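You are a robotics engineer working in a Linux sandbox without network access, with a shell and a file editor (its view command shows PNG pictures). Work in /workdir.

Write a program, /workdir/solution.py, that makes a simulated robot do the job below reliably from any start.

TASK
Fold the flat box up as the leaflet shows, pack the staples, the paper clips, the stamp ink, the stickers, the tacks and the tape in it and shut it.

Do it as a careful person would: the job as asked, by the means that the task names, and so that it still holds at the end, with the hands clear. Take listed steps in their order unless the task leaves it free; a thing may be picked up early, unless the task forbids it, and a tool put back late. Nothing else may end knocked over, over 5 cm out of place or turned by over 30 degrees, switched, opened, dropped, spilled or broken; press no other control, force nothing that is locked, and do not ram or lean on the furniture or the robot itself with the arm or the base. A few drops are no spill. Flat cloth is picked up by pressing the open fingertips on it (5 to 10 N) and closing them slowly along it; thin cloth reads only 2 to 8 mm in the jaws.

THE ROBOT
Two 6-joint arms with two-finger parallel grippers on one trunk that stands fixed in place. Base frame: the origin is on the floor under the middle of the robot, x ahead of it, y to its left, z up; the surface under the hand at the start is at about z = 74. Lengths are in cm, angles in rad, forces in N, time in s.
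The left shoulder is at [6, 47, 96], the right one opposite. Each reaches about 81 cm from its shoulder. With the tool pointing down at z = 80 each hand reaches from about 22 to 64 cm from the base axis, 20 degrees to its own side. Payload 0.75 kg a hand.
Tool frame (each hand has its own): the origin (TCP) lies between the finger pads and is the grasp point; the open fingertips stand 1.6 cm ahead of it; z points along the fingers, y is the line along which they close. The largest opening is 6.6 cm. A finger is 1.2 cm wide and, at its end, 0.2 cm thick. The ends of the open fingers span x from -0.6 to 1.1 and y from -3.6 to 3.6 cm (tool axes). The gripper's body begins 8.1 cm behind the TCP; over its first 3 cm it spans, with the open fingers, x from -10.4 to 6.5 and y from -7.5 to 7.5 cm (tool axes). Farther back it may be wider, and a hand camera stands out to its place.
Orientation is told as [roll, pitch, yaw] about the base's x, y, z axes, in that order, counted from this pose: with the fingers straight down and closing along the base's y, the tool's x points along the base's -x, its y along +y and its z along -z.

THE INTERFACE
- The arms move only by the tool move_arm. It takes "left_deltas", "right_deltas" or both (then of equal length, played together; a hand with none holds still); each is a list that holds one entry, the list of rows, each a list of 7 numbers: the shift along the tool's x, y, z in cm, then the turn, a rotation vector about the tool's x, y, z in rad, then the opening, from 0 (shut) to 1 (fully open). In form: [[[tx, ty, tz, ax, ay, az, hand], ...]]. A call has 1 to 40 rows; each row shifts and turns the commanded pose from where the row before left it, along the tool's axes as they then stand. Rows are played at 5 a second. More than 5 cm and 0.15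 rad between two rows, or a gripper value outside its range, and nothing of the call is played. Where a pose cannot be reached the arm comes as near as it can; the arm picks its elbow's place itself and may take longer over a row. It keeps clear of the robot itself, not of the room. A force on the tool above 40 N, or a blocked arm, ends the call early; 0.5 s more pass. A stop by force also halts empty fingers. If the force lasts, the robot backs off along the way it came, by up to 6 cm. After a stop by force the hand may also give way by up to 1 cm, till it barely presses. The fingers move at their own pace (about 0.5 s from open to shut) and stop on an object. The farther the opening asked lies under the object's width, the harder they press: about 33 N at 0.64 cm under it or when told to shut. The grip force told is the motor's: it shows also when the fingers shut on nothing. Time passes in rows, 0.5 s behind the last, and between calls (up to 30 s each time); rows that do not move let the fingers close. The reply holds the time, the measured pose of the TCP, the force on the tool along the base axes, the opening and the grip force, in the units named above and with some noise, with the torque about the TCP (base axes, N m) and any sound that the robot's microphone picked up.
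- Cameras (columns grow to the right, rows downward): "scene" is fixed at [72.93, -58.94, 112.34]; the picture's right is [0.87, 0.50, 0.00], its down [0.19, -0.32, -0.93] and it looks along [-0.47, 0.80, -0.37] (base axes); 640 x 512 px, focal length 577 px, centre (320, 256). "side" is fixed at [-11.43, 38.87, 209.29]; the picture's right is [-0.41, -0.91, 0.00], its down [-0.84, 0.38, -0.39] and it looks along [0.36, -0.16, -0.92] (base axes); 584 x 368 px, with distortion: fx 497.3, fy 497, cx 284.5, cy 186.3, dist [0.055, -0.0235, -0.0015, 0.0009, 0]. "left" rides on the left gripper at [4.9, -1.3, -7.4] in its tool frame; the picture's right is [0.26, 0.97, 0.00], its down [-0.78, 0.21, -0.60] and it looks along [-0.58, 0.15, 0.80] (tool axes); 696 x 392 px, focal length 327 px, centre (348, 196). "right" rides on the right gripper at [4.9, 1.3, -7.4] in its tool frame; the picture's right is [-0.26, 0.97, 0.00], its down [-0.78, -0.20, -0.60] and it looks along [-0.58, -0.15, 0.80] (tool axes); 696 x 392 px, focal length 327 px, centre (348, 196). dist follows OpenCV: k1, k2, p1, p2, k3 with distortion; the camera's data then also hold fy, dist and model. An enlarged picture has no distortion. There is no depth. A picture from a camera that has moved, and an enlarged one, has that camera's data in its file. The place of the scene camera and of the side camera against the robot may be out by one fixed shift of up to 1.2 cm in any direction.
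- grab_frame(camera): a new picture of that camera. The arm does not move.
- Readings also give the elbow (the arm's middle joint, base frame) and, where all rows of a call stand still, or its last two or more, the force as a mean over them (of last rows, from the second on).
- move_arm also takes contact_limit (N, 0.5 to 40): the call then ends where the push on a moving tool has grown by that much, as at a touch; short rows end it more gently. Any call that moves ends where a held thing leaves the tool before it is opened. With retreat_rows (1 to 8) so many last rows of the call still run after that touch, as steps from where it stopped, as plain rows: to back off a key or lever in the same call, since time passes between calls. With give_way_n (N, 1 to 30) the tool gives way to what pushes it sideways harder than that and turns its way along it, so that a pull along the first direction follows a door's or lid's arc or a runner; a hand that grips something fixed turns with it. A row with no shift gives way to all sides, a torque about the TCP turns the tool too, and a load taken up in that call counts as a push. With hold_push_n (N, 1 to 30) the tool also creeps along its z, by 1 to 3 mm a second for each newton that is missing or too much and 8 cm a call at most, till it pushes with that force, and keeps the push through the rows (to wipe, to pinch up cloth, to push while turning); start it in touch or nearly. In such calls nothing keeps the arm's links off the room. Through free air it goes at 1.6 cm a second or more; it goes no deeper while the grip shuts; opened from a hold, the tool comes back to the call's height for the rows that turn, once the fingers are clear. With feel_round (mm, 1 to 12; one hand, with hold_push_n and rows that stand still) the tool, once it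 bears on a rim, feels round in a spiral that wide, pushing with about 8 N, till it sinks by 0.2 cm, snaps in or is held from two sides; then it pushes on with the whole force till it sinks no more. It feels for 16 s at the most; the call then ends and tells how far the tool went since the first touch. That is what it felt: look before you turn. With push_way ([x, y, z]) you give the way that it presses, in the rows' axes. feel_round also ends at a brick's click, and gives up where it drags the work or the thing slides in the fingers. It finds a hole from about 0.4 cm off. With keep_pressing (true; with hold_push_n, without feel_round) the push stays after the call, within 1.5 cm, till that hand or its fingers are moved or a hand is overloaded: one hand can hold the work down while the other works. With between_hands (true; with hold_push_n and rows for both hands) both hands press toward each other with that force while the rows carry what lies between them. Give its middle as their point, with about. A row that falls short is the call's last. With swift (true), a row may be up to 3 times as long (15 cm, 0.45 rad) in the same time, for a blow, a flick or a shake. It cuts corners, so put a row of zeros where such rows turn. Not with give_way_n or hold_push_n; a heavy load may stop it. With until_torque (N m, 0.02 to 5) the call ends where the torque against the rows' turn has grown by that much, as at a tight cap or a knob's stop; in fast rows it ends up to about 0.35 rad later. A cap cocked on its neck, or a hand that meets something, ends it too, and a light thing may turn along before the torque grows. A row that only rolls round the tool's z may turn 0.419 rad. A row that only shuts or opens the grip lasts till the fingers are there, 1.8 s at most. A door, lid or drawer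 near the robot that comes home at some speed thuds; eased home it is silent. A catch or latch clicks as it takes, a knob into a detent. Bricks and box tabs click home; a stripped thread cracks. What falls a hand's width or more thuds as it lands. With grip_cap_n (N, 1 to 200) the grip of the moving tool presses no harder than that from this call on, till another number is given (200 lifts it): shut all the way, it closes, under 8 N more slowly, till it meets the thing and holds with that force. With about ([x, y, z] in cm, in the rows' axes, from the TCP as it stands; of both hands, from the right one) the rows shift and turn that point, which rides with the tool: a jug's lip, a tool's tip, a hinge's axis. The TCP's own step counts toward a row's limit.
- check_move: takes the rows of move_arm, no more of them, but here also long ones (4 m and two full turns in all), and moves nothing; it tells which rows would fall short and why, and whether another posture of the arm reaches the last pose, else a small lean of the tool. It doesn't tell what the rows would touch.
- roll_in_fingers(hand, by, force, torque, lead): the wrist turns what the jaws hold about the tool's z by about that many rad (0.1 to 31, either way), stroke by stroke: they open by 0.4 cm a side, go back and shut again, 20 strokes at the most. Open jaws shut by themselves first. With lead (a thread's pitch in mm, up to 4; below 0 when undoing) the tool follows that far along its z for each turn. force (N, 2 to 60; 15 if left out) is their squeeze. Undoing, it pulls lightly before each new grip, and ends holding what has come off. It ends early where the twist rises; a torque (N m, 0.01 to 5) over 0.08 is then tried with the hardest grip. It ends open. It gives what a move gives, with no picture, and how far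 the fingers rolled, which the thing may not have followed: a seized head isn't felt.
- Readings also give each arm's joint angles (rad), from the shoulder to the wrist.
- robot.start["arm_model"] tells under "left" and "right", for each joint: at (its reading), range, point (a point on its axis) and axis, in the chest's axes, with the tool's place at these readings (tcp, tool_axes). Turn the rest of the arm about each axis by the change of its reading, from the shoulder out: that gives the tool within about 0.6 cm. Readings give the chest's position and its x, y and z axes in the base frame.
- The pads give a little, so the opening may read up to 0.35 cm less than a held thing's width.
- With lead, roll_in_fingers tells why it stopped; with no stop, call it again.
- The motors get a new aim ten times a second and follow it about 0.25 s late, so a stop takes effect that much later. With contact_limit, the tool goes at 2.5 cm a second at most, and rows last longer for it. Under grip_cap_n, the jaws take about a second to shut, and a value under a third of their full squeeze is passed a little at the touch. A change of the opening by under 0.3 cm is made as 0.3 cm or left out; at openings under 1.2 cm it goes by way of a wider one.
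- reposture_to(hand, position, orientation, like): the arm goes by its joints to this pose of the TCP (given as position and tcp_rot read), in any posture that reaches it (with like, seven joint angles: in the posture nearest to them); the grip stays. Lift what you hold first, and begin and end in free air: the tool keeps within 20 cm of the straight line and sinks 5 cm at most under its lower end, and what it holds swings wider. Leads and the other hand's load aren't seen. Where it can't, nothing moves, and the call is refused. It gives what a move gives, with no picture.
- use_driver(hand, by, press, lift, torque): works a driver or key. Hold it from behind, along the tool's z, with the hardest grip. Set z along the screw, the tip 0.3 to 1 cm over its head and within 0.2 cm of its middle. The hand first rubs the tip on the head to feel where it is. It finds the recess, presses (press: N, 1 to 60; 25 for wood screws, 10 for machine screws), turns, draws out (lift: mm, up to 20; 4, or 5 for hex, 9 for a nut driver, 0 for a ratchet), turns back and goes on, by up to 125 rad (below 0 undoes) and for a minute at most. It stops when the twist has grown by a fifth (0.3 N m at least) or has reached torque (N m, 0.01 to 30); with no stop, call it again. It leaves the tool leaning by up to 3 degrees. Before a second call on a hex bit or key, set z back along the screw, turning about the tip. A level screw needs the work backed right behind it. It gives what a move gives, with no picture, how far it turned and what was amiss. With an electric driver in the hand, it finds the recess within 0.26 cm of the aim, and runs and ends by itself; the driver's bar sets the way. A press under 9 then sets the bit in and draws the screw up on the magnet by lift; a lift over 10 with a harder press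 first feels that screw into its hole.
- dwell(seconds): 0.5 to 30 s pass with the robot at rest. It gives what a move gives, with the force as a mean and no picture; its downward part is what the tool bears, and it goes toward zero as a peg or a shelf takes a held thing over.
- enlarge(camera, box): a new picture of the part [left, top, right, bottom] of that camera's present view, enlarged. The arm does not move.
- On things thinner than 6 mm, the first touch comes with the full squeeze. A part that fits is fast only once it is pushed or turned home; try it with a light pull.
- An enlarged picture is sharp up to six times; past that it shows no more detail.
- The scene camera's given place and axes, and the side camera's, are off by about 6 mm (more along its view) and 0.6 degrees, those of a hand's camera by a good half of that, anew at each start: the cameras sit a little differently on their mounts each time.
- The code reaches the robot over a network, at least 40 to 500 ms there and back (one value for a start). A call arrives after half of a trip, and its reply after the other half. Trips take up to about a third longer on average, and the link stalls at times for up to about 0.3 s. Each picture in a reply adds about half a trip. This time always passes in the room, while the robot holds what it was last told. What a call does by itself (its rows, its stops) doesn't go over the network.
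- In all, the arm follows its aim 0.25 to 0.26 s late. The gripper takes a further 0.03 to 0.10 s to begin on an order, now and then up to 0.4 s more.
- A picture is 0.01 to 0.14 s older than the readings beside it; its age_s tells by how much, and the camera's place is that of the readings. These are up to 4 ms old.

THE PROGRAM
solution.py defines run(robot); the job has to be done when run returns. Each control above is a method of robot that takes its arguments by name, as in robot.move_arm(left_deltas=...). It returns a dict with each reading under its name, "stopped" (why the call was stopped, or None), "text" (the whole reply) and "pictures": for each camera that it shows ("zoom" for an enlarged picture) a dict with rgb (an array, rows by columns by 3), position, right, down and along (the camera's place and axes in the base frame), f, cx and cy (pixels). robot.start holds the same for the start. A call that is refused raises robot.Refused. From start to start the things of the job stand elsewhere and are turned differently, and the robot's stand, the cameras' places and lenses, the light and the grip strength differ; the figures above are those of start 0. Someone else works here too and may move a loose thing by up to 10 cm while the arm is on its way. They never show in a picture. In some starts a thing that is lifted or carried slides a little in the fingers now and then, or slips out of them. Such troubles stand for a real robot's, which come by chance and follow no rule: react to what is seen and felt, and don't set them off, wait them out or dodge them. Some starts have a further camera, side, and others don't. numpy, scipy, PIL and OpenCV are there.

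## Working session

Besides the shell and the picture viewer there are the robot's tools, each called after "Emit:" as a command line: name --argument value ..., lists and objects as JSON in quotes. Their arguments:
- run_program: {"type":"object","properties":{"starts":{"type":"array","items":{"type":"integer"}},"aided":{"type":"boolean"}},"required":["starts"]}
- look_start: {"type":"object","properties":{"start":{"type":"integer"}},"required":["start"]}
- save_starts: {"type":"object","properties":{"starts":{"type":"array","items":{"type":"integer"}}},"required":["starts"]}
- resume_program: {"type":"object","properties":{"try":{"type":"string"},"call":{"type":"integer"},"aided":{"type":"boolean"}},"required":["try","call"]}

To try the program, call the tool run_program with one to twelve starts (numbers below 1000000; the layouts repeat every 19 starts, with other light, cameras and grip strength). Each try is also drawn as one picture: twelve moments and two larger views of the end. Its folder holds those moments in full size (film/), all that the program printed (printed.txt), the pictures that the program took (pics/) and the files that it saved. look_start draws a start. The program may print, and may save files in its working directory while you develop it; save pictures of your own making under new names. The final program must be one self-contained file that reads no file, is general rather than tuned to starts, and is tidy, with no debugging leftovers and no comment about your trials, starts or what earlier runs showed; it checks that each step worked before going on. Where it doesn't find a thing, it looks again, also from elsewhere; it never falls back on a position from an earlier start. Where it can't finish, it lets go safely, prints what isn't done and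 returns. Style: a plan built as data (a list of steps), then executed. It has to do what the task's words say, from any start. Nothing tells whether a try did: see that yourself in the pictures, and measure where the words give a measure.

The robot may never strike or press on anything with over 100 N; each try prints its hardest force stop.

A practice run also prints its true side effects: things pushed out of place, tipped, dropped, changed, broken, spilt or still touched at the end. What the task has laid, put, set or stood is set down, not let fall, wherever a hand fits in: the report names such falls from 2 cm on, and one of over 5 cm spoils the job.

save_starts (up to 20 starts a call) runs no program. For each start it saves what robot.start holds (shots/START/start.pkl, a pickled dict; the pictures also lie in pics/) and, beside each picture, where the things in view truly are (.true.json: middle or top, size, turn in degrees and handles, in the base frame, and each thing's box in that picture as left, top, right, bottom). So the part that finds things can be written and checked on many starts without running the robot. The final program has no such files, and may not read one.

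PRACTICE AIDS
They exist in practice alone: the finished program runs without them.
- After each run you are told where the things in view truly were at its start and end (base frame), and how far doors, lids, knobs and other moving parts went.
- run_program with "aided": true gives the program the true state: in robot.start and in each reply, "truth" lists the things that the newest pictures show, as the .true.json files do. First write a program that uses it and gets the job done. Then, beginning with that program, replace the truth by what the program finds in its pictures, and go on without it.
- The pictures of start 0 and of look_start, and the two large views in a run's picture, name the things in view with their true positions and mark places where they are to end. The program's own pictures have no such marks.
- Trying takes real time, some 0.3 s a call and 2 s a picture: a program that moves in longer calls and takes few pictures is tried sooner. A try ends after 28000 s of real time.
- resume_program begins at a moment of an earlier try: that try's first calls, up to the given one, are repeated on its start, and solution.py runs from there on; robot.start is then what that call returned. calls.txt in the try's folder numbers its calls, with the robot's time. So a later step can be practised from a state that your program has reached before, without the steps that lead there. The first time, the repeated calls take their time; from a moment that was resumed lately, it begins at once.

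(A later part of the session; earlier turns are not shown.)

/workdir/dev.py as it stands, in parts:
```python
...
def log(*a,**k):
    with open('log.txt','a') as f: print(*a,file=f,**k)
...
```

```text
truly, at the start (base frame, cm): flat box middle [52.1, 32.0, 74.1], turned 21.0 degrees; staples middle [60.8, -20.0, 75.3], turned 78.0 degrees; flat box inside top [52.0, 32.1, 74.3], turned 21.0 degrees; paper clips middle [63.2, -11.6, 75.4], turned 71.0 degrees; stamp ink middle [53.3, -18.0, 75.7], turned 77.0 degrees; stickers middle [55.6, -9.5, 75.3], turned 73.0 degrees; tacks middle [45.8, -15.9, 75.4], turned 80.0 degrees; tape middle [48.1, -7.5, 75.3], turned 72.0 degrees; flat box left side middle [40.1, 27.4, 74.1], turned to 0.0 degrees (shut 90.0, open 0.0); flat box left front ear middle [44.2, 16.9, 74.1], turned to -0.0 degrees (shut 90.0, open 0.0); flat box left back ear middle [36.1, 37.9, 74.1], turned to 0.0 degrees (shut 90.0, open 0.0); flat box front wall middle [56.2, 21.4, 74.1], turned to -0.0 degrees (shut 90.0, open 0.0); flat box wall top middle [57.2, 18.6, 74.1], turned to -0.0 degrees (shut 90.0, open 0.0); flat box inner wall middle [58.3, 15.8, 74.1], turned to -0.0 degrees (shut 90.0, open 0.0); flat box back wall middle [48.1, 42.5, 74.1], turned to -0.0 degrees (shut 90.0, open 0.0); grey goods tray middle [54.5, -13.8, 74.6], turned 75.0 degrees
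truly, at the end (base frame, cm): flat box middle [45.6, 14.8, 74.1], turned 0.0 degrees; staples middle [51.0, 12.2, 75.2], turned 1.0 degrees; flat box inside top [45.6, 14.9, 74.3], turned 0.0 degrees; paper clips middle [40.2, 12.0, 75.3], turned 0.0 degrees; stamp ink middle [44.7, 18.1, 75.6], turned 180.0 degrees; stickers middle [51.2, 17.9, 75.2], turned 2.0 degrees; tacks middle [39.4, 17.7, 75.3], turned 0.0 degrees; tape middle [45.7, 12.8, 75.2], turned -46.0 degrees; flat box left lid wing middle [36.0, 37.2, 76.2], turned to 95.9 degrees (shut 90.0, open 0.0); flat box lid flap middle [45.4, 46.1, 76.1], turned to 62.4 degrees (shut 90.0, open 0.0); flat box left back ear middle [38.3, 23.4, 76.8], turned to 82.6 degrees (shut 90.0, open 0.0); flat box lid middle [45.5, 36.9, 74.1], turned to -0.0 degrees (shut 90.0, open 0.0); flat box back wall middle [45.5, 26.1, 74.1], turned to 0.0 degrees (shut 90.0, open 0.0); flat box right lid wing middle [55.7, 37.3, 76.1], turned to 75.0 degrees (shut 90.0, open 0.0); flat box left side middle [35.5, 14.7, 76.8], turned to 90.4 degrees (shut 90.0, open 0.0); flat box right back ear middle [52.8, 23.6, 76.9], turned to 81.4 degrees (shut 90.0, open 0.0)
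truly, parts that move: flat box left side turns from 90 (shut) to 0 (open) degrees: 0 at the start, 0 to 156.4 on the way, 90.4 at the end; flat box left front ear turns from 90 (shut) to 0 (open) degrees: -0 at the start, -57.3 to 152.1 on the way, 89.6 at the end; flat box left back ear turns from 90 (shut) to 0 (open) degrees: 0 at the start, -57.6 to 148.2 on the way, 82.6 at the end; flat box front wall turns from 90 (shut) to 0 (open) degrees: -0 at the start, -0.2 to 90.5 on the way, 89.5 at the end; flat box wall top turns from 90 (shut) to 0 (open) degrees: -0 at the start, -0.1 to 96.9 on the way, 83.8 at the end; flat box inner wall turns from 90 (shut) to 0 (open) degrees: -0 at the start, -0 to 109.3 on the way, 95.4 at the end; flat box back wall turns from 90 (shut) to 0 (open) degrees: -0 at the start, -0.9 to 0.5 on the way, 0 at the end; flat box left lid wing turns from 90 (shut) to 0 (open) degrees: 0 at the start, 0 to 163.1 on the way, 95.9 at the end

start 26: the program ran to its end; ended at 705 s after 399 calls; force stops 0; side effects: none; picture: runs/119_start26/film.png
truly, at the start (base frame, cm): flat box middle [26.5, 5.1, 74.1], turned 13.0 degrees; staples middle [35.6, -34.9, 75.3], turned 5.0 degrees; flat box inside top [26.5, 5.3, 74.3], turned 13.0 degrees; paper clips middle [44.4, -34.5, 75.4], turned -2.0 degrees; stamp ink middle [35.3, -27.1, 75.7], turned 4.0 degrees; stickers middle [44.1, -26.7, 75.3], turned 0.0 degrees; tacks middle [35.0, -19.3, 75.4], turned 7.0 degrees; tape middle [43.8, -18.9, 75.3], turned -1.0 degrees; flat box front wall middle [29.0, -5.9, 74.1], turned to -0.0 degrees (shut 90.0, open 0.0); flat box wall top middle [29.6, -8.8, 74.1], turned to -0.0 degrees (shut 90.0, open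 0.0); flat box inner wall middle [30.3, -11.7, 74.1], turned to -0.0 degrees (shut 90.0, open 0.0); flat box right front ear middle [41.5, -3.1, 74.1], turned to -0.0 degrees (shut 90.0, open 0.0); flat box right side middle [39.0, 7.9, 74.1], turned to 0.0 degrees (shut 90.0, open 0.0); flat box left front ear middle [16.5, -8.6, 74.1], turned to -0.0 degrees (shut 90.0, open 0.0); flat box left side middle [14.0, 2.3, 74.1], turned to 0.0 degrees (shut 90.0, open 0.0); flat box back wall middle [24.0, 16.2, 74.1], turned to -0.0 degrees (shut 90.0, open 0.0)
truly, at the end (base frame, cm): flat box middle [31.3, 21.8, 74.1], turned -4.0 degrees; staples middle [35.6, -34.9, 75.3], turned 5.0 degrees; flat box inside top [31.3, 22.0, 74.3], turned -4.0 degrees; paper clips middle [44.4, -34.5, 75.4], turned -2.0 degrees; stamp ink middle [35.3, -27.1, 75.7], turned 4.0 degrees; stickers middle [44.1, -26.7, 75.3], turned 0.0 degrees; tacks middle [35.0, -19.3, 75.4], turned 7.0 degrees; tape middle [43.8, -18.9, 75.3], turned -1.0 degrees; grey goods tray middle [39.7, -26.9, 74.6], turned 2.0 degrees; flat box left back ear middle [24.6, 31.2, 76.8], turned to 79.4 degrees (shut 90.0, open 0.0); flat box right back ear middle [39.2, 30.2, 76.8], turned to 79.2 degrees (shut 90.0, open 0.0); flat box lid middle [32.8, 43.9, 74.2], turned to -0.0 degrees (shut 90.0, open 0.0); flat box back wall middle [32.1, 33.1, 74.2], turned to 0.0 degrees (shut 90.0, open 0.0); flat box left lid wing middle [21.1, 45.1, 74.2], turned to 0.2 degrees (shut 90.0, open 0.0); flat box right lid wing middle [44.6, 43.4, 74.2], turned to 0.3 degrees (shut 90.0, open 0.0); flat box lid flap middle [33.5, 54.2, 74.2], turned to 0.1 degrees (shut 90.0, open 0.0)
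truly, parts that move: flat box front wall turns from 90 (shut) to 0 (open) degrees: -0 at the start, -0.2 to 81.2 on the way, 41.9 at the end; flat box wall top turns from 90 (shut) to 0 (open) degrees: -0 at the start, -0.5 to 9.5 on the way, 1.4 at the end; flat box inner wall turns from 90 (shut) to 0 (open) degrees: -0 at the start, -0 to 48.4 on the way, 24.5 at the end; flat box right front ear turns from 90 (shut) to 0 (open) degrees: -0 at the start, -72 to 153.2 on the way, 87.7 at the end; flat box right side turns from 90 (shut) to 0 (open) degrees: 0 at the start, 0 to 158.9 on the way, 89.2 at the end; flat box left front ear turns from 90 (shut) to 0 (open) degrees: -0 at the start, -51.5 to 150.9 on the way, 86.3 at the end; flat box left side turns from 90 (shut) to 0 (open) degrees: 0 at the start, 0 to 152.7 on the way, 89.1 at the end; flat box back wall turns from 90 (shut) to 0 (open) degrees: -0 at the start, -0.8 to 0.7 on the way, 0 at the end

start 1: the program ran to its end; ended at 2160 s after 1129 calls; force stops 0; side effects: flat box is still touched; flat box right side is still touched; picture: runs/119_start1/film.png
truly, at the start (base frame, cm): flat box middle [38.9, 33.9, 74.1], turned -13.0 degrees; staples middle [49.3, -0.5, 75.3], turned 167.0 degrees; flat box inside top [39.0, 34.1, 74.3], turned -13.0 degrees; paper clips middle [40.8, 1.9, 75.4], turned 160.0 degrees; stamp ink middle [47.1, -8.0, 75.7], turned 166.0 degrees; stickers middle [38.6, -5.5, 75.3], turned 162.0 degrees; tacks middle [44.9, -15.5, 75.4], turned 169.0 degrees; tape middle [36.4, -13.0, 75.3], turned 161.0 degrees; flat box inner wall middle [35.2, 17.1, 74.1], turned to -0.0 degrees (shut 90.0, open 0.0); flat box wall top middle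 [35.8, 20.0, 74.1], turned to -0.0 degrees (shut 90.0, open 0.0); flat box front wall middle [36.5, 22.9, 74.1], turned to -0.0 degrees (shut 90.0, open 0.0); flat box left front ear middle [24.0, 25.8, 74.1], turned to -0.0 degrees (shut 90.0, open 0.0); grey goods tray middle [42.9, -6.8, 74.6], turned 164.0 degrees; flat box right front ear middle [49.0, 20.2, 74.1], turned to -0.0 degrees (shut 90.0, open 0.0); flat box left side middle [26.4, 36.7, 74.1], turned to 0.0 degrees (shut 90.0, open 0.0); flat box right side middle [51.4, 31.2, 74.1], turned to 0.0 degrees (shut 90.0, open 0.0)
truly, at the end (base frame, cm): flat box middle [36.7, 34.5, 74.1], turned -14.0 degrees; staples middle [49.3, -0.5, 75.3], turned 167.0 degrees; flat box inside top [36.7, 34.7, 74.3], turned -14.0 degrees; paper clips middle [40.8, 1.9, 75.4], turned 160.0 degrees; stamp ink middle [47.1, -8.0, 75.7], turned 166.0 degrees; stickers middle [38.6, -5.5, 75.3], turned 162.0 degrees; tacks middle [44.9, -15.5, 75.4], turned 169.0 degrees; tape middle [36.4, -13.0, 75.3], turned 161.0 degrees; flat box right side middle [44.5, 32.6, 75.8], turned to 142.2 degrees (shut 90.0, open 0.0); flat box right front ear middle [42.5, 21.7, 76.6], turned to -20.6 degrees (shut 90.0, open 0.0); flat box right back ear middle [47.7, 43.2, 76.6], turned to -20.6 degrees (shut 90.0, open 0.0); flat box front wall middle [34.0, 23.5, 74.2], turned to 0.0 degrees (shut 90.0, open 0.0); flat box back wall middle [39.3, 45.5, 74.2], turned to 0.0 degrees (shut 90.0, open 0.0); flat box wall top middle [33.3, 20.6, 74.2], turned to -0.0 degrees (shut 90.0, open 0.0); flat box inner wall middle [32.6, 17.8, 74.2], turned to 0.0 degrees (shut 90.0, open 0.0); flat box left side middle [24.2, 37.5, 74.2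], turned to 0.0 degrees (shut 90.0, open 0.0)
truly, parts that move: flat box inner wall turns from 90 (shut) to 0 (open) degrees: -0 at the start, -0 to -0 on the way, 0 at the end; flat box wall top turns from 90 (shut) to 0 (open) degrees: -0 at the start, -0.1 to -0 on the way, -0 at the end; flat box front wall turns from 90 (shut) to 0 (open) degrees: -0 at the start, -0 to 0.3 on the way, 0 at the end; flat box left front ear turns from 90 (shut) to 0 (open) degrees: -0 at the start, -0 to -0 on the way, -0 at the end; flat box right front ear turns from 90 (shut) to 0 (open) degrees: -0 at the start, -34.6 to -0 on the way, -20.6 at the end; flat box left side turns from 90 (shut) to 0 (open) degrees: 0 at the start, 0 to 0.1 on the way, 0 at the end; flat box right side turns from 90 (shut) to 0 (open) degrees: 0 at the start, 0 to 149.1 on the way, 142.2 at the end; flat box left back ear turns from 90 (shut) to 0 (open) degrees: 0 at the start, 0 to 0.1 on the way, 0.1 at the end

start 4: the program ran to its end; ended at 1929 s after 1079 calls; force stops 0; side effects: none; picture: runs/119_start4/film.png
truly, at the start (base frame, cm): flat box middle [30.3, 21.5, 74.1], turned 12.0 degrees; staples middle [45.8, -8.6, 75.3], turned 157.0 degrees; flat box inside top [30.3, 21.7, 74.3], turned 12.0 degrees; paper clips middle [37.9, -4.7, 75.4], turned 150.0 degrees; stamp ink middle [42.4, -15.6, 75.7], turned 156.0 degrees; stickers middle [34.5, -11.7, 75.3], turned 152.0 degrees; tacks middle [39.0, -22.6, 75.4], turned 159.0 degrees; tape middle [31.1, -18.7, 75.3], turned 151.0 degrees; grey goods tray middle [38.4, -13.7, 74.6], turned 154.0 degrees; flat box front wall middle [32.7, 10.4, 74.1], turned to -0.0 degrees (shut 90.0,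 open 0.0); flat box wall top middle [33.3, 7.5, 74.1], turned to -0.0 degrees (shut 90.0, open 0.0); flat box inner wall middle [33.9, 4.6, 74.1], turned to -0.0 degrees (shut 90.0, open 0.0); flat box right front ear middle [45.2, 13.2, 74.1], turned to -0.0 degrees (shut 90.0, open 0.0); flat box left front ear middle [20.1, 7.8, 74.1], turned to -0.0 degrees (shut 90.0, open 0.0); flat box right side middle [42.8, 24.2, 74.1], turned to 0.0 degrees (shut 90.0, open 0.0); flat box left side middle [17.8, 18.8, 74.1], turned to 0.0 degrees (shut 90.0, open 0.0)
truly, at the end (base frame, cm): flat box middle [38.6, 14.4, 74.1], turned 8.0 degrees; staples middle [44.7, 12.0, 75.2], turned -171.0 degrees; paper clips middle [33.3, 11.1, 75.3], turned -171.0 degrees; stamp ink middle [37.9, 17.8, 75.6], turned -171.0 degrees; stickers middle [44.2, 17.7, 75.2], turned -172.0 degrees; tacks middle [32.8, 16.5, 75.3], turned -172.0 degrees; tape middle [38.9, 12.3, 75.2], turned 113.0 degrees; flat box back wall middle [37.3, 23.1, 76.8], turned to 87.7 degrees (shut 90.0, open 0.0); flat box right back ear middle [44.6, 23.7, 76.8], turned to 89.5 degrees (shut 90.0, open 0.0); grey goods tray middle [38.4, -13.7, 74.6], turned 154.0 degrees; flat box lid middle [38.5, 15.1, 79.2], turned to 94.0 degrees (shut 90.0, open 0.0); flat box left lid wing middle [29.2, 13.4, 77.1], turned to 95.8 degrees (shut 90.0, open 0.0); flat box leaflet middle [63.9, 32.3, 87.3], turned -92.0 degrees; flat box left side middle [28.5, 12.9, 76.8], turned to 89.6 degrees (shut 90.0, open 0.0); flat box right lid wing middle [47.9, 16.2, 77.1], turned to 95.5 degrees (shut 90.0, open 0.0); flat box right side middle [48.7, 15.9, 76.8], turned to 89.6 degrees (shut 90.0, open 0.0)
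truly, parts that move: flat box front wall turns from 90 (shut) to 0 (open) degrees: -0 at the start, -0.2 to 90.5 on the way, 89.5 at the end; flat box wall top turns from 90 (shut) to 0 (open) degrees: -0 at the start, -0.1 to 101.5 on the way, 80.9 at the end; flat box inner wall turns from 90 (shut) to 0 (open) degrees: -0 at the start, -0 to 109.9 on the way, 98.2 at the end; flat box right front ear turns from 90 (shut) to 0 (open) degrees: -0 at the start, -29 to 150.9 on the way, 89.6 at the end; flat box left front ear turns from 90 (shut) to 0 (open) degrees: -0 at the start, -31.7 to 150.6 on the way, 89.6 at the end; flat box right side turns from 90 (shut) to 0 (open) degrees: 0 at the start, 0 to 148.5 on the way, 89.6 at the end; flat box left side turns from 90 (shut) to 0 (open) degrees: 0 at the start, 0 to 147.8 on the way, 89.6 at the end; flat box back wall turns from 90 (shut) to 0 (open) degrees: -0 at the start, -0.6 to 90.5 on the way, 87.7 at the end

start 5: the program ran to its end; ended at 2010 s after 1145 calls; force stops 0; side effects: none; picture: runs/119_start5/film.png
truly, at the start (base frame, cm): flat box middle [37.8, 17.2, 74.1], turned 6.0 degrees; staples middle [47.7, -12.1, 75.3], turned 173.0 degrees; flat box inside top [37.8, 17.3, 74.3], turned 6.0 degrees; paper clips middle [39.0, -10.6, 75.4], turned 166.0 degrees; stamp ink middle [46.4, -19.8, 75.7], turned 172.0 degrees; stickers middle [37.7, -18.3, 75.3], turned 168.0 degrees; tacks middle [45.1, -27.5, 75.4], turned 175.0 degrees; tape middle [36.4, -26.0, 75.3], turned 167.0 degrees; flat box wall top middle [39.4, 2.9, 74.1], turned to -0.0 degrees (shut 90.0, open 0.0); flat box front wall middle [39.0, 5.9, 74.1], turned to -0.0 degrees (shut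 90.0, open 0.0); flat box inner wall middle [39.7, 0.0, 74.1], turned to -0.0 degrees (shut 90.0, open 0.0); flat box left front ear middle [26.3, 4.6, 74.1], turned to -0.0 degrees (shut 90.0, open 0.0); flat box left side middle [25.0, 15.8, 74.1], turned to -0.0 degrees (shut 90.0, open 0.0); flat box right front ear middle [51.7, 7.4, 74.1], turned to -0.0 degrees (shut 90.0, open 0.0); grey goods tray middle [42.0, -19.0, 74.6], turned 170.0 degrees; flat box right side middle [50.5, 18.6, 74.1], turned to 0.0 degrees (shut 90.0, open 0.0)
truly, at the end (base frame, cm): flat box middle [38.8, 14.0, 74.1], turned 5.0 degrees; staples middle [44.2, 12.0, 75.2], turned -175.0 degrees; flat box inside top [38.7, 14.2, 74.3], turned 5.0 degrees; paper clips middle [33.6, 10.9, 75.3], turned -175.0 degrees; stamp ink middle [38.5, 17.7, 75.6], turned -175.0 degrees; stickers middle [44.1, 17.5, 75.2], turned -175.0 degrees; tacks middle [32.1, 16.7, 75.3], turned -176.0 degrees; tape middle [38.9, 11.8, 75.2], turned -177.0 degrees; flat box left back ear middle [30.8, 21.7, 76.8], turned to 89.5 degrees (shut 90.0, open 0.0); flat box back wall middle [38.0, 22.8, 76.8], turned to 87.8 degrees (shut 90.0, open 0.0); grey goods tray middle [42.0, -19.0, 74.6], turned 170.0 degrees; flat box right back ear middle [45.2, 23.0, 76.8], turned to 89.5 degrees (shut 90.0, open 0.0); flat box lid middle [38.7, 14.7, 79.1], turned to 94.6 degrees (shut 90.0, open 0.0); flat box left lid wing middle [29.2, 13.6, 77.0], turned to 93.4 degrees (shut 90.0, open 0.0); flat box left side middle [28.6, 13.1, 76.8], turned to 89.7 degrees (shut 90.0, open 0.0); flat box right lid wing middle [48.2, 15.3, 77.0], turned to 93.5 degrees (shut 90.0, open 0.0)
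truly, parts that move: flat box wall top turns from 90 (shut) to 0 (open) degrees: -0 at the start, -0.1 to 102.9 on the way, 81.3 at the end; flat box front wall turns from 90 (shut) to 0 (open) degrees: -0 at the start, -0.2 to 90.7 on the way, 89.5 at the end; flat box inner wall turns from 90 (shut) to 0 (open) degrees: -0 at the start, -0 to 109.6 on the way, 97.8 at the end; flat box left front ear turns from 90 (shut) to 0 (open) degrees: -0 at the start, -69.1 to 151.7 on the way, 89.6 at the end; flat box left side turns from 90 (shut) to 0 (open) degrees: -0 at the start, -0 to 157.5 on the way, 89.7 at the end; flat box right front ear turns from 90 (shut) to 0 (open) degrees: -0 at the start, -78.8 to 151.2 on the way, 89.6 at the end; flat box right side turns from 90 (shut) to 0 (open) degrees: 0 at the start, 0 to 162.1 on the way, 89.7 at the end; flat box left back ear turns from 90 (shut) to 0 (open) degrees: 0 at the start, -69.1 to 147.7 on the way, 89.5 at the end

start 6: the program ran to its end; ended at 1991 s after 1054 calls; force stops 0; side effects: none; picture: runs/119_start6/film.png
truly, at the start (base frame, cm): flat box middle [36.3, 31.0, 74.1], turned 19.0 degrees; staples middle [51.4, 1.4, 75.3], turned -179.0 degrees; flat box inside top [36.3, 31.1, 74.3], turned 19.0 degrees; paper clips middle [42.6, 1.7, 75.4], turned 174.0 degrees; stamp ink middle [51.2, -6.4, 75.7], turned -180.0 degrees; stickers middle [42.4, -6.1, 75.3], turned 176.0 degrees; tacks middle [50.9, -14.2, 75.4], turned -177.0 degrees; tape middle [42.1, -13.9, 75.3], turned 175.0 degrees; flat box front wall middle [40.1, 20.3, 74.1], turned to -0.0 degrees (shut 90.0, open 0.0); flat box wall top middle [41.0, 17.4, 74.1], turned to -0.0 degrees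 (shut 90.0, open 0.0); flat box right side middle [48.5, 35.2, 74.1], turned to 0.0 degrees (shut 90.0, open 0.0); grey goods tray middle [46.8, -6.3, 74.6], turned 178.0 degrees; flat box back wall middle [32.6, 41.7, 74.1], turned to -0.0 degrees (shut 90.0, open 0.0); flat box right front ear middle [52.1, 24.5, 74.1], turned to -0.0 degrees (shut 90.0, open 0.0); flat box left side middle [24.2, 26.7, 74.1], turned to 0.0 degrees (shut 90.0, open 0.0); flat box inner wall middle [42.0, 14.7, 74.1], turned to -0.0 degrees (shut 90.0, open 0.0)
truly, at the end (base frame, cm): flat box middle [36.3, 15.4, 74.1], turned 10.0 degrees; staples middle [42.1, 13.6, 75.2], turned -170.0 degrees; flat box inside top [36.3, 15.6, 74.3], turned 10.0 degrees; paper clips middle [31.5, 12.2, 75.3], turned 9.0 degrees; stamp ink middle [35.6, 18.3, 75.6], turned -170.0 degrees; stickers middle [41.3, 18.9, 75.2], turned -170.0 degrees; tape middle [36.9, 13.5, 75.2], turned 66.0 degrees; flat box back wall middle [34.8, 24.1, 76.8], turned to 87.8 degrees (shut 90.0, open 0.0); flat box left back ear middle [27.8, 22.4, 76.8], turned to 89.5 degrees (shut 90.0, open 0.0); flat box right back ear middle [42.0, 24.9, 76.8], turned to 89.6 degrees (shut 90.0, open 0.0); flat box lid middle [36.2, 16.1, 79.1], turned to 94.5 degrees (shut 90.0, open 0.0); flat box left lid wing middle [26.9, 14.3, 77.1], turned to 96.5 degrees (shut 90.0, open 0.0); flat box right lid wing middle [45.6, 17.5, 77.1], turned to 97.2 degrees (shut 90.0, open 0.0); flat box left side middle [26.3, 13.7, 76.8], turned to 89.8 degrees (shut 90.0, open 0.0); flat box right side middle [46.4, 17.2, 76.8], turned to 89.7 degrees (shut 90.0, open 0.0); flat box leaflet middle [65.0, 30.6, 87.3], turned -85.0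 degrees
truly, parts that move: flat box front wall turns from 90 (shut) to 0 (open) degrees: -0 at the start, -0.3 to 90.6 on the way, 89.5 at the end; flat box wall top turns from 90 (shut) to 0 (open) degrees: -0 at the start, -0.1 to 102 on the way, 81.4 at the end; flat box right side turns from 90 (shut) to 0 (open) degrees: 0 at the start, 0 to 145.2 on the way, 89.7 at the end; flat box back wall turns from 90 (shut) to 0 (open) degrees: -0 at the start, -0.9 to 90.5 on the way, 87.8 at the end; flat box right front ear turns from 90 (shut) to 0 (open) degrees: -0 at the start, -20.3 to 151.4 on the way, 89.6 at the end; flat box left side turns from 90 (shut) to 0 (open) degrees: 0 at the start, 0 to 151.1 on the way, 89.8 at the end; flat box inner wall turns from 90 (shut) to 0 (open) degrees: -0 at the start, -0 to 110.1 on the way, 97.7 at the end; flat box left front ear turns from 90 (shut) to 0 (open) degrees: -0 at the start, -45.1 to 148.3 on the way, 89.6 at the end

start 8: the program ran to its end; ended at 1690 s after 939 calls; force stops 0; side effects: none; picture: runs/119_start8/film.png
truly, at the start (base frame, cm): flat box middle [33.1, 28.9, 74.1], turned -6.0 degrees; staples middle [46.1, -12.0, 75.3], turned 85.0 degrees; flat box inside top [33.1, 29.0, 74.3], turned -6.0 degrees; paper clips middle [47.4, -3.3, 75.4], turned 78.0 degrees; stamp ink middle [38.4, -10.9, 75.7], turned 84.0 degrees; stickers middle [39.7, -2.2, 75.3], turned 80.0 degrees; tacks middle [30.7, -9.8, 75.4], turned 87.0 degrees; tape middle [32.0, -1.1, 75.3], turned 79.0 degrees; grey goods tray middle [39.0, -6.6, 74.6], turned 82.0 degrees; flat box front wall middle [31.9, 17.6, 74.1], turned to -0.0 degrees (shut 90.0, open 0.0); flat box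 right side middle [45.8, 27.5, 74.1], turned to 0.0 degrees (shut 90.0, open 0.0); flat box wall top middle [31.5, 14.6, 74.1], turned to -0.0 degrees (shut 90.0, open 0.0); flat box right front ear middle [44.6, 16.3, 74.1], turned to -0.0 degrees (shut 90.0, open 0.0); flat box back wall middle [34.3, 40.1, 74.1], turned to -0.0 degrees (shut 90.0, open 0.0); flat box inner wall middle [31.2, 11.7, 74.1], turned to -0.0 degrees (shut 90.0, open 0.0); flat box left side middle [20.4, 30.3, 74.1], turned to -0.0 degrees (shut 90.0, open 0.0)
truly, at the end (base frame, cm): flat box middle [40.8, 12.2, 74.1], turned 2.0 degrees; staples middle [46.3, 9.6, 75.2], turned -179.0 degrees; flat box inside top [40.8, 12.3, 74.3], turned 2.0 degrees; paper clips middle [35.6, 9.5, 75.3], turned -178.0 degrees; stamp ink middle [40.7, 15.4, 75.6], turned -178.0 degrees; stickers middle [46.6, 14.7, 75.2], turned 90.0 degrees; tacks middle [35.2, 15.0, 75.3], turned 0.0 degrees; tape middle [41.3, 9.4, 75.2], turned 88.0 degrees; flat box left back ear middle [33.4, 20.3, 76.8], turned to 89.5 degrees (shut 90.0, open 0.0); flat box back wall middle [40.6, 20.9, 76.8], turned to 87.8 degrees (shut 90.0, open 0.0); flat box right back ear middle [47.8, 20.7, 76.8], turned to 89.5 degrees (shut 90.0, open 0.0); flat box lid middle [40.8, 12.9, 79.1], turned to 94.5 degrees (shut 90.0, open 0.0); flat box left lid wing middle [31.3, 12.3, 77.1], turned to 95.7 degrees (shut 90.0, open 0.0); flat box left side middle [30.7, 11.9, 76.8], turned to 90.1 degrees (shut 90.0, open 0.0); grey goods tray middle [38.9, -7.3, 74.6], turned 84.0 degrees; flat box leaflet middle [68.2, 39.8, 87.3], turned -89.0 degrees
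truly, parts that move: flat box front wall turns from 90 (shut) to 0 (open) degrees: -0 at the start, -0.3 to 91.3 on the way, 89.5 at the end; flat box right side turns from 90 (shut) to 0 (open) degrees: 0 at the start, 0 to 153.6 on the way, 89.6 at the end; flat box wall top turns from 90 (shut) to 0 (open) degrees: -0 at the start, -0.2 to 101.7 on the way, 83.6 at the end; flat box right front ear turns from 90 (shut) to 0 (open) degrees: -0 at the start, -54.7 to 152 on the way, 89.6 at the end; flat box back wall turns from 90 (shut) to 0 (open) degrees: -0 at the start, -0.8 to 90.5 on the way, 87.8 at the end; flat box inner wall turns from 90 (shut) to 0 (open) degrees: -0 at the start, -0 to 108.2 on the way, 95.5 at the end; flat box left side turns from 90 (shut) to 0 (open) degrees: -0 at the start, -0 to 147.7 on the way, 90.1 at the end; flat box left back ear turns from 90 (shut) to 0 (open) degrees: 0 at the start, -31.3 to 149.9 on the way, 89.5 at the end

start 10: the program ran to its end; ended at 1879 s after 986 calls; force stops 0; side effects: none; picture: runs/119_start10/film.png
truly, at the start (base frame, cm): flat box middle [38.7, 32.9, 74.1], turned 6.0 degrees; staples middle [53.9, -7.8, 75.3], turned 138.0 degrees; flat box inside top [38.7, 33.0, 74.3], turned 6.0 degrees; paper clips middle [47.8, -1.5, 75.4], turned 131.0 degrees; stamp ink middle [48.4, -13.3, 75.7], turned 137.0 degrees; stickers middle [42.2, -7.0, 75.3], turned 133.0 degrees; tacks middle [42.8, -18.7, 75.4], turned 140.0 degrees; tape middle [36.6, -12.5, 75.3], turned 132.0 degrees; flat box front wall middle [39.9, 21.6, 74.1], turned to -0.0 degrees (shut 90.0, open 0.0); flat box wall top middle [40.2, 18.6, 74.1], turned to -0.0 degrees (shut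 90.0, open 0.0); flat box inner wall middle [40.6, 15.7, 74.1], turned to -0.0 degrees (shut 90.0, open 0.0); flat box left front ear middle [27.2, 20.3, 74.1], turned to -0.0 degrees (shut 90.0, open 0.0); flat box right front ear middle [52.6, 23.1, 74.1], turned to -0.0 degrees (shut 90.0, open 0.0); grey goods tray middle [45.3, -10.1, 74.6], turned 135.0 degrees; flat box left side middle [25.9, 31.5, 74.1], turned to 0.0 degrees (shut 90.0, open 0.0); flat box right side middle [51.4, 34.3, 74.1], turned to 0.0 degrees (shut 90.0, open 0.0)
truly, at the end (base frame, cm): flat box middle [36.3, 15.0, 74.1], turned 5.0 degrees; staples middle [42.6, 12.6, 75.2], turned -174.0 degrees; flat box inside top [36.3, 15.2, 74.3], turned 5.0 degrees; paper clips middle [30.4, 12.1, 75.3], turned -174.0 degrees; stickers middle [41.5, 18.3, 75.2], turned -174.0 degrees; tacks middle [29.5, 17.6, 75.3], turned -175.0 degrees; tape middle [36.5, 13.0, 75.2], turned 161.0 degrees; flat box back wall middle [35.5, 23.8, 76.8], turned to 87.7 degrees (shut 90.0, open 0.0); flat box left back ear middle [28.4, 22.7, 76.8], turned to 89.5 degrees (shut 90.0, open 0.0); flat box lid middle [36.3, 15.7, 79.2], turned to 94.1 degrees (shut 90.0, open 0.0); flat box left lid wing middle [26.9, 14.6, 77.1], turned to 96.0 degrees (shut 90.0, open 0.0); flat box left side middle [26.2, 14.1, 76.8], turned to 90.1 degrees (shut 90.0, open 0.0); flat box right lid wing middle [45.9, 16.3, 77.1], turned to 93.0 degrees (shut 90.0, open 0.0); flat box right side middle [46.5, 16.0, 76.8], turned to 89.6 degrees (shut 90.0, open 0.0); grey goods tray middle [45.3, -10.1, 74.6], turned 135.0 degrees; flat box leaflet middle [67.5, 35.0, 87.3], turned -86.0 degrees
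truly, parts that move: flat box front wall turns from 90 (shut) to 0 (open) degrees: -0 at the start, -0.2 to 90.5 on the way, 89.5 at the end; flat box wall top turns from 90 (shut) to 0 (open) degrees: -0 at the start, -0 to 97.9 on the way, 81.8 at the end; flat box inner wall turns from 90 (shut) to 0 (open) degrees: -0 at the start, -0 to 109.1 on the way, 97.3 at the end; flat box left front ear turns from 90 (shut) to 0 (open) degrees: -0 at the start, -40.7 to 149.6 on the way, 89.6 at the end; flat box right front ear turns from 90 (shut) to 0 (open) degrees: -0 at the start, -27.9 to 150.3 on the way, 89.6 at the end; flat box left side turns from 90 (shut) to 0 (open) degrees: 0 at the start, 0 to 151.6 on the way, 90.1 at the end; flat box right side turns from 90 (shut) to 0 (open) degrees: 0 at the start, 0 to 146.7 on the way, 89.6 at the end; flat box left back ear turns from 90 (shut) to 0 (open) degrees: 0 at the start, -41 to 149.2 on the way, 89.5 at the end

start 12: the program ran to its end; ended at 1757 s after 1077 calls; force stops 0; side effects: none; picture: runs/119_start12/film.png
truly, at the start (base frame, cm): flat box middle [40.3, 22.2, 74.1], turned -16.0 degrees; staples middle [36.6, -9.5, 75.3], turned -97.0 degrees; flat box inside top [40.4, 22.3, 74.3], turned -16.0 degrees; paper clips middle [35.1, -18.1, 75.4], turned -104.0 degrees; stamp ink middle [44.3, -10.8, 75.7], turned -98.0 degrees; stickers middle [42.8, -19.4, 75.3], turned -102.0 degrees; tacks middle [52.0, -12.1, 75.4], turned -95.0 degrees; tape middle [50.5, -20.8, 75.3], turned -103.0 degrees; flat box wall top middle [36.5, 8.4, 74.1], turned to -0.0 degrees (shut 90.0, open 0.0); flat box inner wall middle [35.7, 5.5, 74.1], turned to -0.0 degrees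 (shut 90.0, open 0.0); flat box front wall middle [37.3, 11.2, 74.1], turned to -0.0 degrees (shut 90.0, open 0.0); flat box left front ear middle [25.0, 14.7, 74.1], turned to -0.0 degrees (shut 90.0, open 0.0); grey goods tray middle [43.5, -15.1, 74.6], turned -100.0 degrees; flat box right front ear middle [49.7, 7.9, 74.1], turned to -0.0 degrees (shut 90.0, open 0.0); flat box left side middle [28.0, 25.6, 74.1], turned to 0.0 degrees (shut 90.0, open 0.0); flat box right side middle [52.7, 18.7, 74.1], turned to 0.0 degrees (shut 90.0, open 0.0)
truly, at the end (base frame, cm): flat box middle [37.0, 17.5, 74.1], turned 7.0 degrees; staples middle [43.2, 15.2, 75.2], turned 7.0 degrees; paper clips middle [31.7, 14.5, 75.3], turned -172.0 degrees; stamp ink middle [36.5, 20.8, 75.6], turned -173.0 degrees; stickers middle [42.7, 20.8, 75.2], turned -82.0 degrees; tacks middle [30.7, 19.9, 75.3], turned 7.0 degrees; tape middle [37.3, 15.6, 75.2], turned -16.0 degrees; flat box back wall middle [35.9, 26.2, 76.8], turned to 87.8 degrees (shut 90.0, open 0.0); flat box left back ear middle [28.8, 24.9, 76.8], turned to 89.5 degrees (shut 90.0, open 0.0); flat box right back ear middle [43.2, 26.6, 76.8], turned to 89.6 degrees (shut 90.0, open 0.0); flat box lid middle [36.9, 18.2, 79.1], turned to 94.5 degrees (shut 90.0, open 0.0); flat box left lid wing middle [27.5, 16.8, 77.0], turned to 94.6 degrees (shut 90.0, open 0.0); grey goods tray middle [43.5, -15.1, 74.6], turned -100.0 degrees; flat box left side middle [26.9, 16.3, 76.8], turned to 89.7 degrees (shut 90.0, open 0.0); flat box right lid wing middle [46.4, 19.1, 77.1], turned to 95.3 degrees (shut 90.0, open 0.0); flat box right side middle [47.1, 18.7, 76.8], turned to 89.7 degrees (shut 90.0, open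 0.0)
truly, parts that move: flat box wall top turns from 90 (shut) to 0 (open) degrees: -0 at the start, -0.2 to 96.9 on the way, 81 at the end; flat box inner wall turns from 90 (shut) to 0 (open) degrees: -0 at the start, -0 to 109.7 on the way, 98.1 at the end; flat box front wall turns from 90 (shut) to 0 (open) degrees: -0 at the start, -0.6 to 91.3 on the way, 89.5 at the end; flat box left front ear turns from 90 (shut) to 0 (open) degrees: -0 at the start, -46.2 to 147.2 on the way, 89.6 at the end; flat box right front ear turns from 90 (shut) to 0 (open) degrees: -0 at the start, -47.8 to 148.2 on the way, 89.6 at the end; flat box left side turns from 90 (shut) to 0 (open) degrees: 0 at the start, 0 to 153.1 on the way, 89.7 at the end; flat box right side turns from 90 (shut) to 0 (open) degrees: 0 at the start, 0 to 151.9 on the way, 89.7 at the end; flat box left back ear turns from 90 (shut) to 0 (open) degrees: 0 at the start, -46.5 to 149 on the way, 89.5 at the end
```

```bash
cd /workdir; cat > sumry.sh <<'E'
#!/bin/bash
# usage: sumry.sh runnumber -> troubles and outcome per start
for d in /workdir/runs/$1_*; do echo "== $(basename $d) $(grep -c . $d/log.txt) $(tail -2 $d/log.txt | tr '\n' ' ' | tail -c 130)"; awk '/^#/{s=$1" "$2" "$3" "$4} /TROUBLE/{print "   ",s,$0}' $d/log.txt | cut -c1-140 | head -${2:-4}; grep -o '<<#[0-9]* [^>]*\(force\|thud\|reach\)[^>]*>>' $d/log.txt | cut -c1-110 | head -3; done
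E
chmod +x sumry.sh; ./sumry.sh 119
```

```text
== 119_start1 71  t 2160.0 
== 119_start10 118 ALL DONE t 1878.6 
== 119_start12 119 ALL DONE t 1756.9 
== 119_start21 118 FAILED stand the back wall up with the lid it did not come about t 1803.9 
== 119_start22 128 ALL DONE t 1880.6 
== 119_start26 66 FAILED crease the top of the front wall there is no room for the hands t 704.7 
    #398 crease top of/0   !! TROUBLE there is no room for the hands
    #399 crease top of/1   !! TROUBLE there is no room for the hands
    #399 crease top of/2   !! TROUBLE there is no room for the hands
    #399 crease top of/3   !! TROUBLE there is no room for the hands
== 119_start32 122 FAILED stand the back wall up with the lid the left hand missed the card t 1601.3 
    #952 stand back wall/0   !! TROUBLE the left hand missed the card
    #974 stand back wall/1   !! TROUBLE the left hand missed the card
    #1009 stand back wall/2   !! TROUBLE the left hand missed the card
== 119_start37 101 FAILED pack the paper clips it did not come about t 1257.3 
== 119_start4 127 ALL DONE t 1928.6 
== 119_start5 115 ALL DONE t 2009.6 
== 119_start6 123 ALL DONE t 1991.2 
== 119_start8 113 ALL DONE t 1690.2 
```

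```bash
cd /workdir; grep -n 'right side/2' runs/119_start1/log.txt | cut -c1-900; tail -5 runs/119_start1/log.txt | cut -c1-200; for s in 21 32; do echo == $s; sed -n '/pack tape\/0/,$p' runs/119_start$s/log.txt | grep -v '^\s*$' | cut -c1-260; done; echo; tail -11 runs/119_start37/log.txt | cut -c1-200; echo; tail -19 runs/119_start26/log.txt | head -11| cut -c1-200; sed -n '/^class StandLid/,/^class ShutLid/p' src/80_steps.py;  sed -n '/^class CreaseWallTop/,/^class RollInner/p' src/80_steps.py
```

```text
18:#143 right side/2 37.6,34.1,-14 RS=53(57) | dz 0.1 o=6.6 F=21 a=57 h=0.1 12 <<#151 stopped in row 6 (left hand): the held thing left the tool>> {left read-aim [ 1.72 -0.56  1.78] F [-0.1, -0.1, -0.4]} {right read-aim [-0.14 -0.02 -0.49] F [-0.7, 0.2, -0.4]} <<#152 stopped in row 1 (left hand): the held thing left the tool>> {left read-aim [ 1.84 -0.61  1.93] F [-1.5, 0.3, 4.3]} {right read-aim [-0.18 -0.04 -0.49] F [-0.3, -0.7, 0.2]} <<#153 stopped in row 1 (left hand): the held thing left the tool>> {left read-aim [ 1.84 -0.61  1.93] F [-2.8, 1.1, 4.1]} {right read-aim [-0.15 -0.02 -0.49] F [-0.6, -0.5, 0.3]} <<#154 stopped in row 1 (left hand): the held thing left the tool>> {left read-aim [ 1.84 -0.61  1.93] F [-1.6, 1.1, 4.0]} {right read-aim [-0.13 -0.02 -0.5 ] F [-0.2, -0.5, -0.2]} <<#155 stopped in row 1 (left hand): the held thing left the tool>> {left read-aim [ 1.85 -0.61  1
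    yield buf + _floatstr(value)
                ~~~~~~~~~^^^^^^^
RecursionError: maximum recursion depth exceeded

t 2160.0
== 21
#893 pack tape/0 37.4,15.0,2 err=0.3,-0.2,-0.1 good=[ 39.6 -15.6  74.4] 0  e=[0.5 0.4] -57 [ 0.93S ] [ 0.97S ] 
#917 pack tape/1 37.4,15.0,2 err=0.3,-0.2,-0.1 good=[30.6 -2.7 74. ] 9  e=[ 0.4 -0.1] 42 [ 0.96S ] [ 0.95S ] 
#937 pack tape/2 37.4,15.0,2 err=0.3,-0.2,-0.1 good=[37.4 13.  74.3] 41  e=[0.6 0.1] -54  @937 ..
#941 left lid wing/0 37.6,15.1,2 err=0.6,-0.1,0.0 LW=93(97)  @941 
#941 right lid wing/0 37.6,15.1,2 err=0.6,-0.1,0.0 RW=94(97)  @941 .
#943 stand back wall/0 37.6,15.1,2 err=0.5,-0.1,-0.2 BW=0(0) LID=0(-0) 
   lifted 20.3,16.3 F=-0,-2 o=3.5 db=-0.6,0.3,1 RW=96 FLAP=65 ...[0.97 0.18]
#977 stand back wall/1 37.2,14.9,2 err=0.4,0.1,-0.5 BW=0(5) LID=32(27) 
   lifted 20.3,16.4 F=0,-1 o=3.5 db=-0.6,0.1,1 FLAP=61 ...[0.98 0.18]
#1011 stand back wall/2 36.8,14.7,2 err=0.4,0.1,-0.6 BW=3(7) LID=32(27) 
   lifted 20.3,16.2 F=-0,-2 o=3.5 db=-0.6,0.2,0  ...[0.99 0.18]
#1045 stand back wall/3 36.4,14.4,3 err=0.5,-0.0,-0.1 BW=5(6) LID=28(27) 
FAILED stand the back wall up with the lid it did not come about
t 1803.9
== 32
#901 pack tape/0 42.0,19.6,-2 good=[47.6 -7.4 74.4] 178  e=[ 0.2 -0.1] -74 [ 0.92S ] [ 0.94S ] 
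#923 pack tape/1 42.0,19.6,-2 good=[38.1  1.7 74. ] 165  e=[ 0.1 -0.2] -43 [ 0.95S ] [ 0.96S ] 
#948 pack tape/2 42.0,19.6,-2 good=[42.  17.5 74.3] 178  e=[ 0.3 -0.1] 47  @948 ..
#952 left lid wing/0 41.9,19.5,-2 LW=93(96)  @952 
#952 right lid wing/0 41.9,19.5,-2 RW=91(94)  @952 
#952 stand back wall/0 41.9,19.5,-2 BW=0(0) LID=0(-0) 
  !! TROUBLE the left hand missed the card
..
#974 stand back wall/1 42.2,18.7,-3 err=0.1,-0.3,-0.3 BW=2(0) LID=0(-0) 
  !! TROUBLE the left hand missed the card
..
#996 stand back wall/2 42.8,18.0,-7 err=0.2,-0.3,-0.1 BW=1(0) LID=0(-0) 
  slide [42.79 17.99 -6.93] -> [44.29 14.99  4.07] margin 1.9 -> 2.6
..
#1009 stand back wall/2 44.1,14.8,4 BW=2(-0) LID=0(0) 
  !! TROUBLE the left hand missed the card
..
#1031 stand back wall/3 44.8,14.7,0 err=0.1,-0.3,-0.3 BW=2(0) LID=0(-0) 
FAILED stand the back wall up with the lid the left hand missed the card
t 1601.3

#676 pack paper clips/0 37.7,20.6,3 err=0.6,0.1,0.4 LFE=49(90) good=[ 66.  -10.3  74.4] 118  e=[0.6 0.2] 0 [ None ] [ None ] [ None ] [ 0.93S ] 
#688 pack paper clips/1 37.7,20.6,3 err=0.6,0.1,0.2 good=[ 65.9 -10.4  74.4] 118  e=[0.6 0.1] 0 [ None ] [ None ] [ None ] [ 0.90S ] 
#701 pack paper clips/2 37.7,20.6,3 err=0.6,0.1,0.2 good=[ 66.  -10.3  74.4] 118  e=[0.7 0.2] 0 [ None ] [ None ] [ None ] [ 0.93S ] 
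#714 pack paper clips/3 37.7,20.6,3 err=0.6,0.1,0.2 good=[ 65.9 -10.3  74.4] 118  e=[0.6 0.2] 0 [ None ] [ None ] [ None ] [ 0.91S ] 
#727 pack paper clips/4 37.7,20.6,3 err=0.6,0.1,0.2 good=[ 65.9 -10.4  74.4] 118  e=[0.5 0.1] 0 [ None ] [ None ] [ None ] [ 0.90S ] 
#740 pack paper clips/5 37.7,20.6,3 err=0.6,0.1,0.2 good=[ 65.9 -10.3  74.4] 118  e=[0.6 0.2] 0 [ None ] [ None ] [ None ] [ 0.91S ] 
#753 pack paper clips/6 37.7,20.6,3 err=0.6,0.1,0.2 good=[ 65.9 -10.4  74.4] 118  e=[0.6 0.1] 0 [ None ] [ None ] [ None ] [ 0.91S ] 
#766 pack paper clips/7 37.7,20.6,3 err=0.6,0.1,0.2 good=[ 65.9 -10.3  74.4] 118  e=[0.6 0.2] 0 [ None ] [ None ] [ None ] [ 0.92S ] 
#779 pack paper clips/8 37.7,20.6,3 err=0.6,0.1,0.2 good=[ 65.9 -10.4  74.4] 120  e=[0.6 0.1] 2 
FAILED pack the paper clips it did not come about
t 1257.3

   under -19.3,0.3 F=-2,1 o=0.0  IW=23 LBE=79 RBE=79 LS=90 RS=89 
   half -16.5,5.9 F=-2,-3 o=0.0  IW=37 WT=8 FW=20 LFE=86 
   up -7.2,9.1 F=-4,2 o=0.0  IW=41 FW=81 LFE=89 ...
#398 front wall/1 31.8,21.9,-4 err=0.3,0.2,0.0 FW=38(42) WT=117(1) IW=98(24) LFE=75(86)  @398 
#398 crease top of/0 31.8,21.9,-4 err=0.3,0.2,0.0 FW=38(42) WT=117(1) IW=98(24) LFE=75(86) 
  !! TROUBLE there is no room for the hands

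#399 crease top of/1 31.8,21.9,-4 err=0.3,0.2,-0.0 FW=38 WT=117 IW=98 
  !! TROUBLE there is no room for the hands

#399 crease top of/2 31.8,21.9,-4 err=0.3,0.2,-0.0 FW=38 WT=117 IW=98 
class StandLid(Step):
    """The right hand holds the box while the left one lifts the lid by a wing and then carries it over from behind."""

    name, tries = "stand the back wall up with the lid", 3
    SCOOP = ((8, 0, 40), (18, 2, 40), (30, 4, 35), (46, 8, 25), (62, 12, 15), (78, 16, 10), (88, 22, 10), (90, 34, 10))

    @staticmethod
    def holds(box):
        return [[backed(pose, 7), pose] for pose in (on_side(box, -1, -3, 45, sense) for sense in (1, -1))]

    @staticmethod
    def lifts(box):
        return [[on_wing(box, 1, lift, sense) for lift in range(0, 71, 10)] for sense in (1, -1)]

    def scoops(self, box):
        paths = [[behind_lid(box, *state, sense) for state in self.SCOOP] for sense in (1, -1)]
        return [[(path[0][0] + box.axes @ [0, 3.5, 0.3], *path[0][1:]), *path] for path in paths]

    def needs(self, box):
        return [("right", self.holds(box)), ("left", [path[::2] for path in self.lifts(box)]), ("left", [path[::2] for path in self.scoops(box)])]

    def look(self, job):
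        inspect(job.left, job.box, ["lid", "left side"], ["back wall", "lid"] * self.touched)

    def done(self, job):
        return job.box.bend["back wall"] > 35

    def attempt(self, job):
        box, left, right = job.box, job.left, job.right
        hold, box.creased = right.easiest(self.holds(box)), box.creased | {"back wall", "lid"}
        left.park(box.above)
        right.begin(hold, 3.5, TABLE + 14)
        right.move((*hold[0][:2], 3.5))
        pinch(right, hold[1], 3.5)
        if box.bend["back wall"] < 15:
            lift = left.easiest(self.lifts(box))
            left.begin([backed(lift[0], 5), *lift], 3.5, TABLE + 12)
            left.move((*backed(lift[0], 5)[:2], 3.5))
            pinch(left, lift[0], 3.5)
            left.move(*lift)
            left.hold(4)
            left.move(*lift[-2:2:-1])
            left.grip(3.5)
            left.move(backed(lift[3][:2], 6))
            say('lifted',left,box) #dev
        scoop = left.easiest(self.scoops(box))
        left.begin(scoop, 0, TABLE + 19)
        left.move(*scoop)
        left.hold(4)
        left.move(*scoop[-2:3:-1])
        left.shift(box.axes @ [0, 4, 4])
        box.bend.update({"back wall": 53, "lid": 14})
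        right.grip(3.5)
        right.move(hold[0][:2])
        right.park(TABLE + 14)


class ShutLid(Step):
class CreaseWallTop(Step):
    """The inner wall hangs on two creases, and only the outer one gives by itself: the other one is bent between the fingers."""

    name = "crease the top of the front wall"
    PANELS = ["wall top", "inner wall"]

    @staticmethod
    def key_poses(box, sense):
        (hold,), over, _ = crease_paths(box, sense)
        return [backed(hold, 7.5), hold, over[-1]]

    def needs(self, box):
        return [("left", [self.key_poses(box, sense) for sense in (1, -1)])]

    def look(self, job):
        inspect(job.left, job.box, ["front wall", "inner wall"], ["front wall", *self.PANELS] * self.touched, 0.2)

    def done(self, job):
        return self.touched and job.box.bend["wall top"] + job.box.bend["inner wall"] > 48

    def attempt(self, job):
        box, arm = job.box, job.left
        sense = min((1, -1), key=lambda k: arm.effort(self.key_poses(box, k)))
        (hold,), over, back = crease_paths(box, sense)
        job.rig.box=box #dev
        arm.begin(self.key_poses(box, sense), 3.0, box.above)
        arm.move(backed(hold[:2], 7.5), hold[:2])
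        arm.settle()
        pinch(arm, hold, 3.0)
        say('hold',arm,box) #dev
        arm.insist(over)
        arm.hold(2)
        say('held',arm,box) #dev
        arm.move(*back)
        arm.grip(3.0)
        arm.move(backed(back[-1][:2], 7))
        say('off',arm,box) #dev
        box.bend.update({"front wall": 42, "wall top": 44, "inner wall": 20})


class RollInnerWall(RaiseFrontWall):
```

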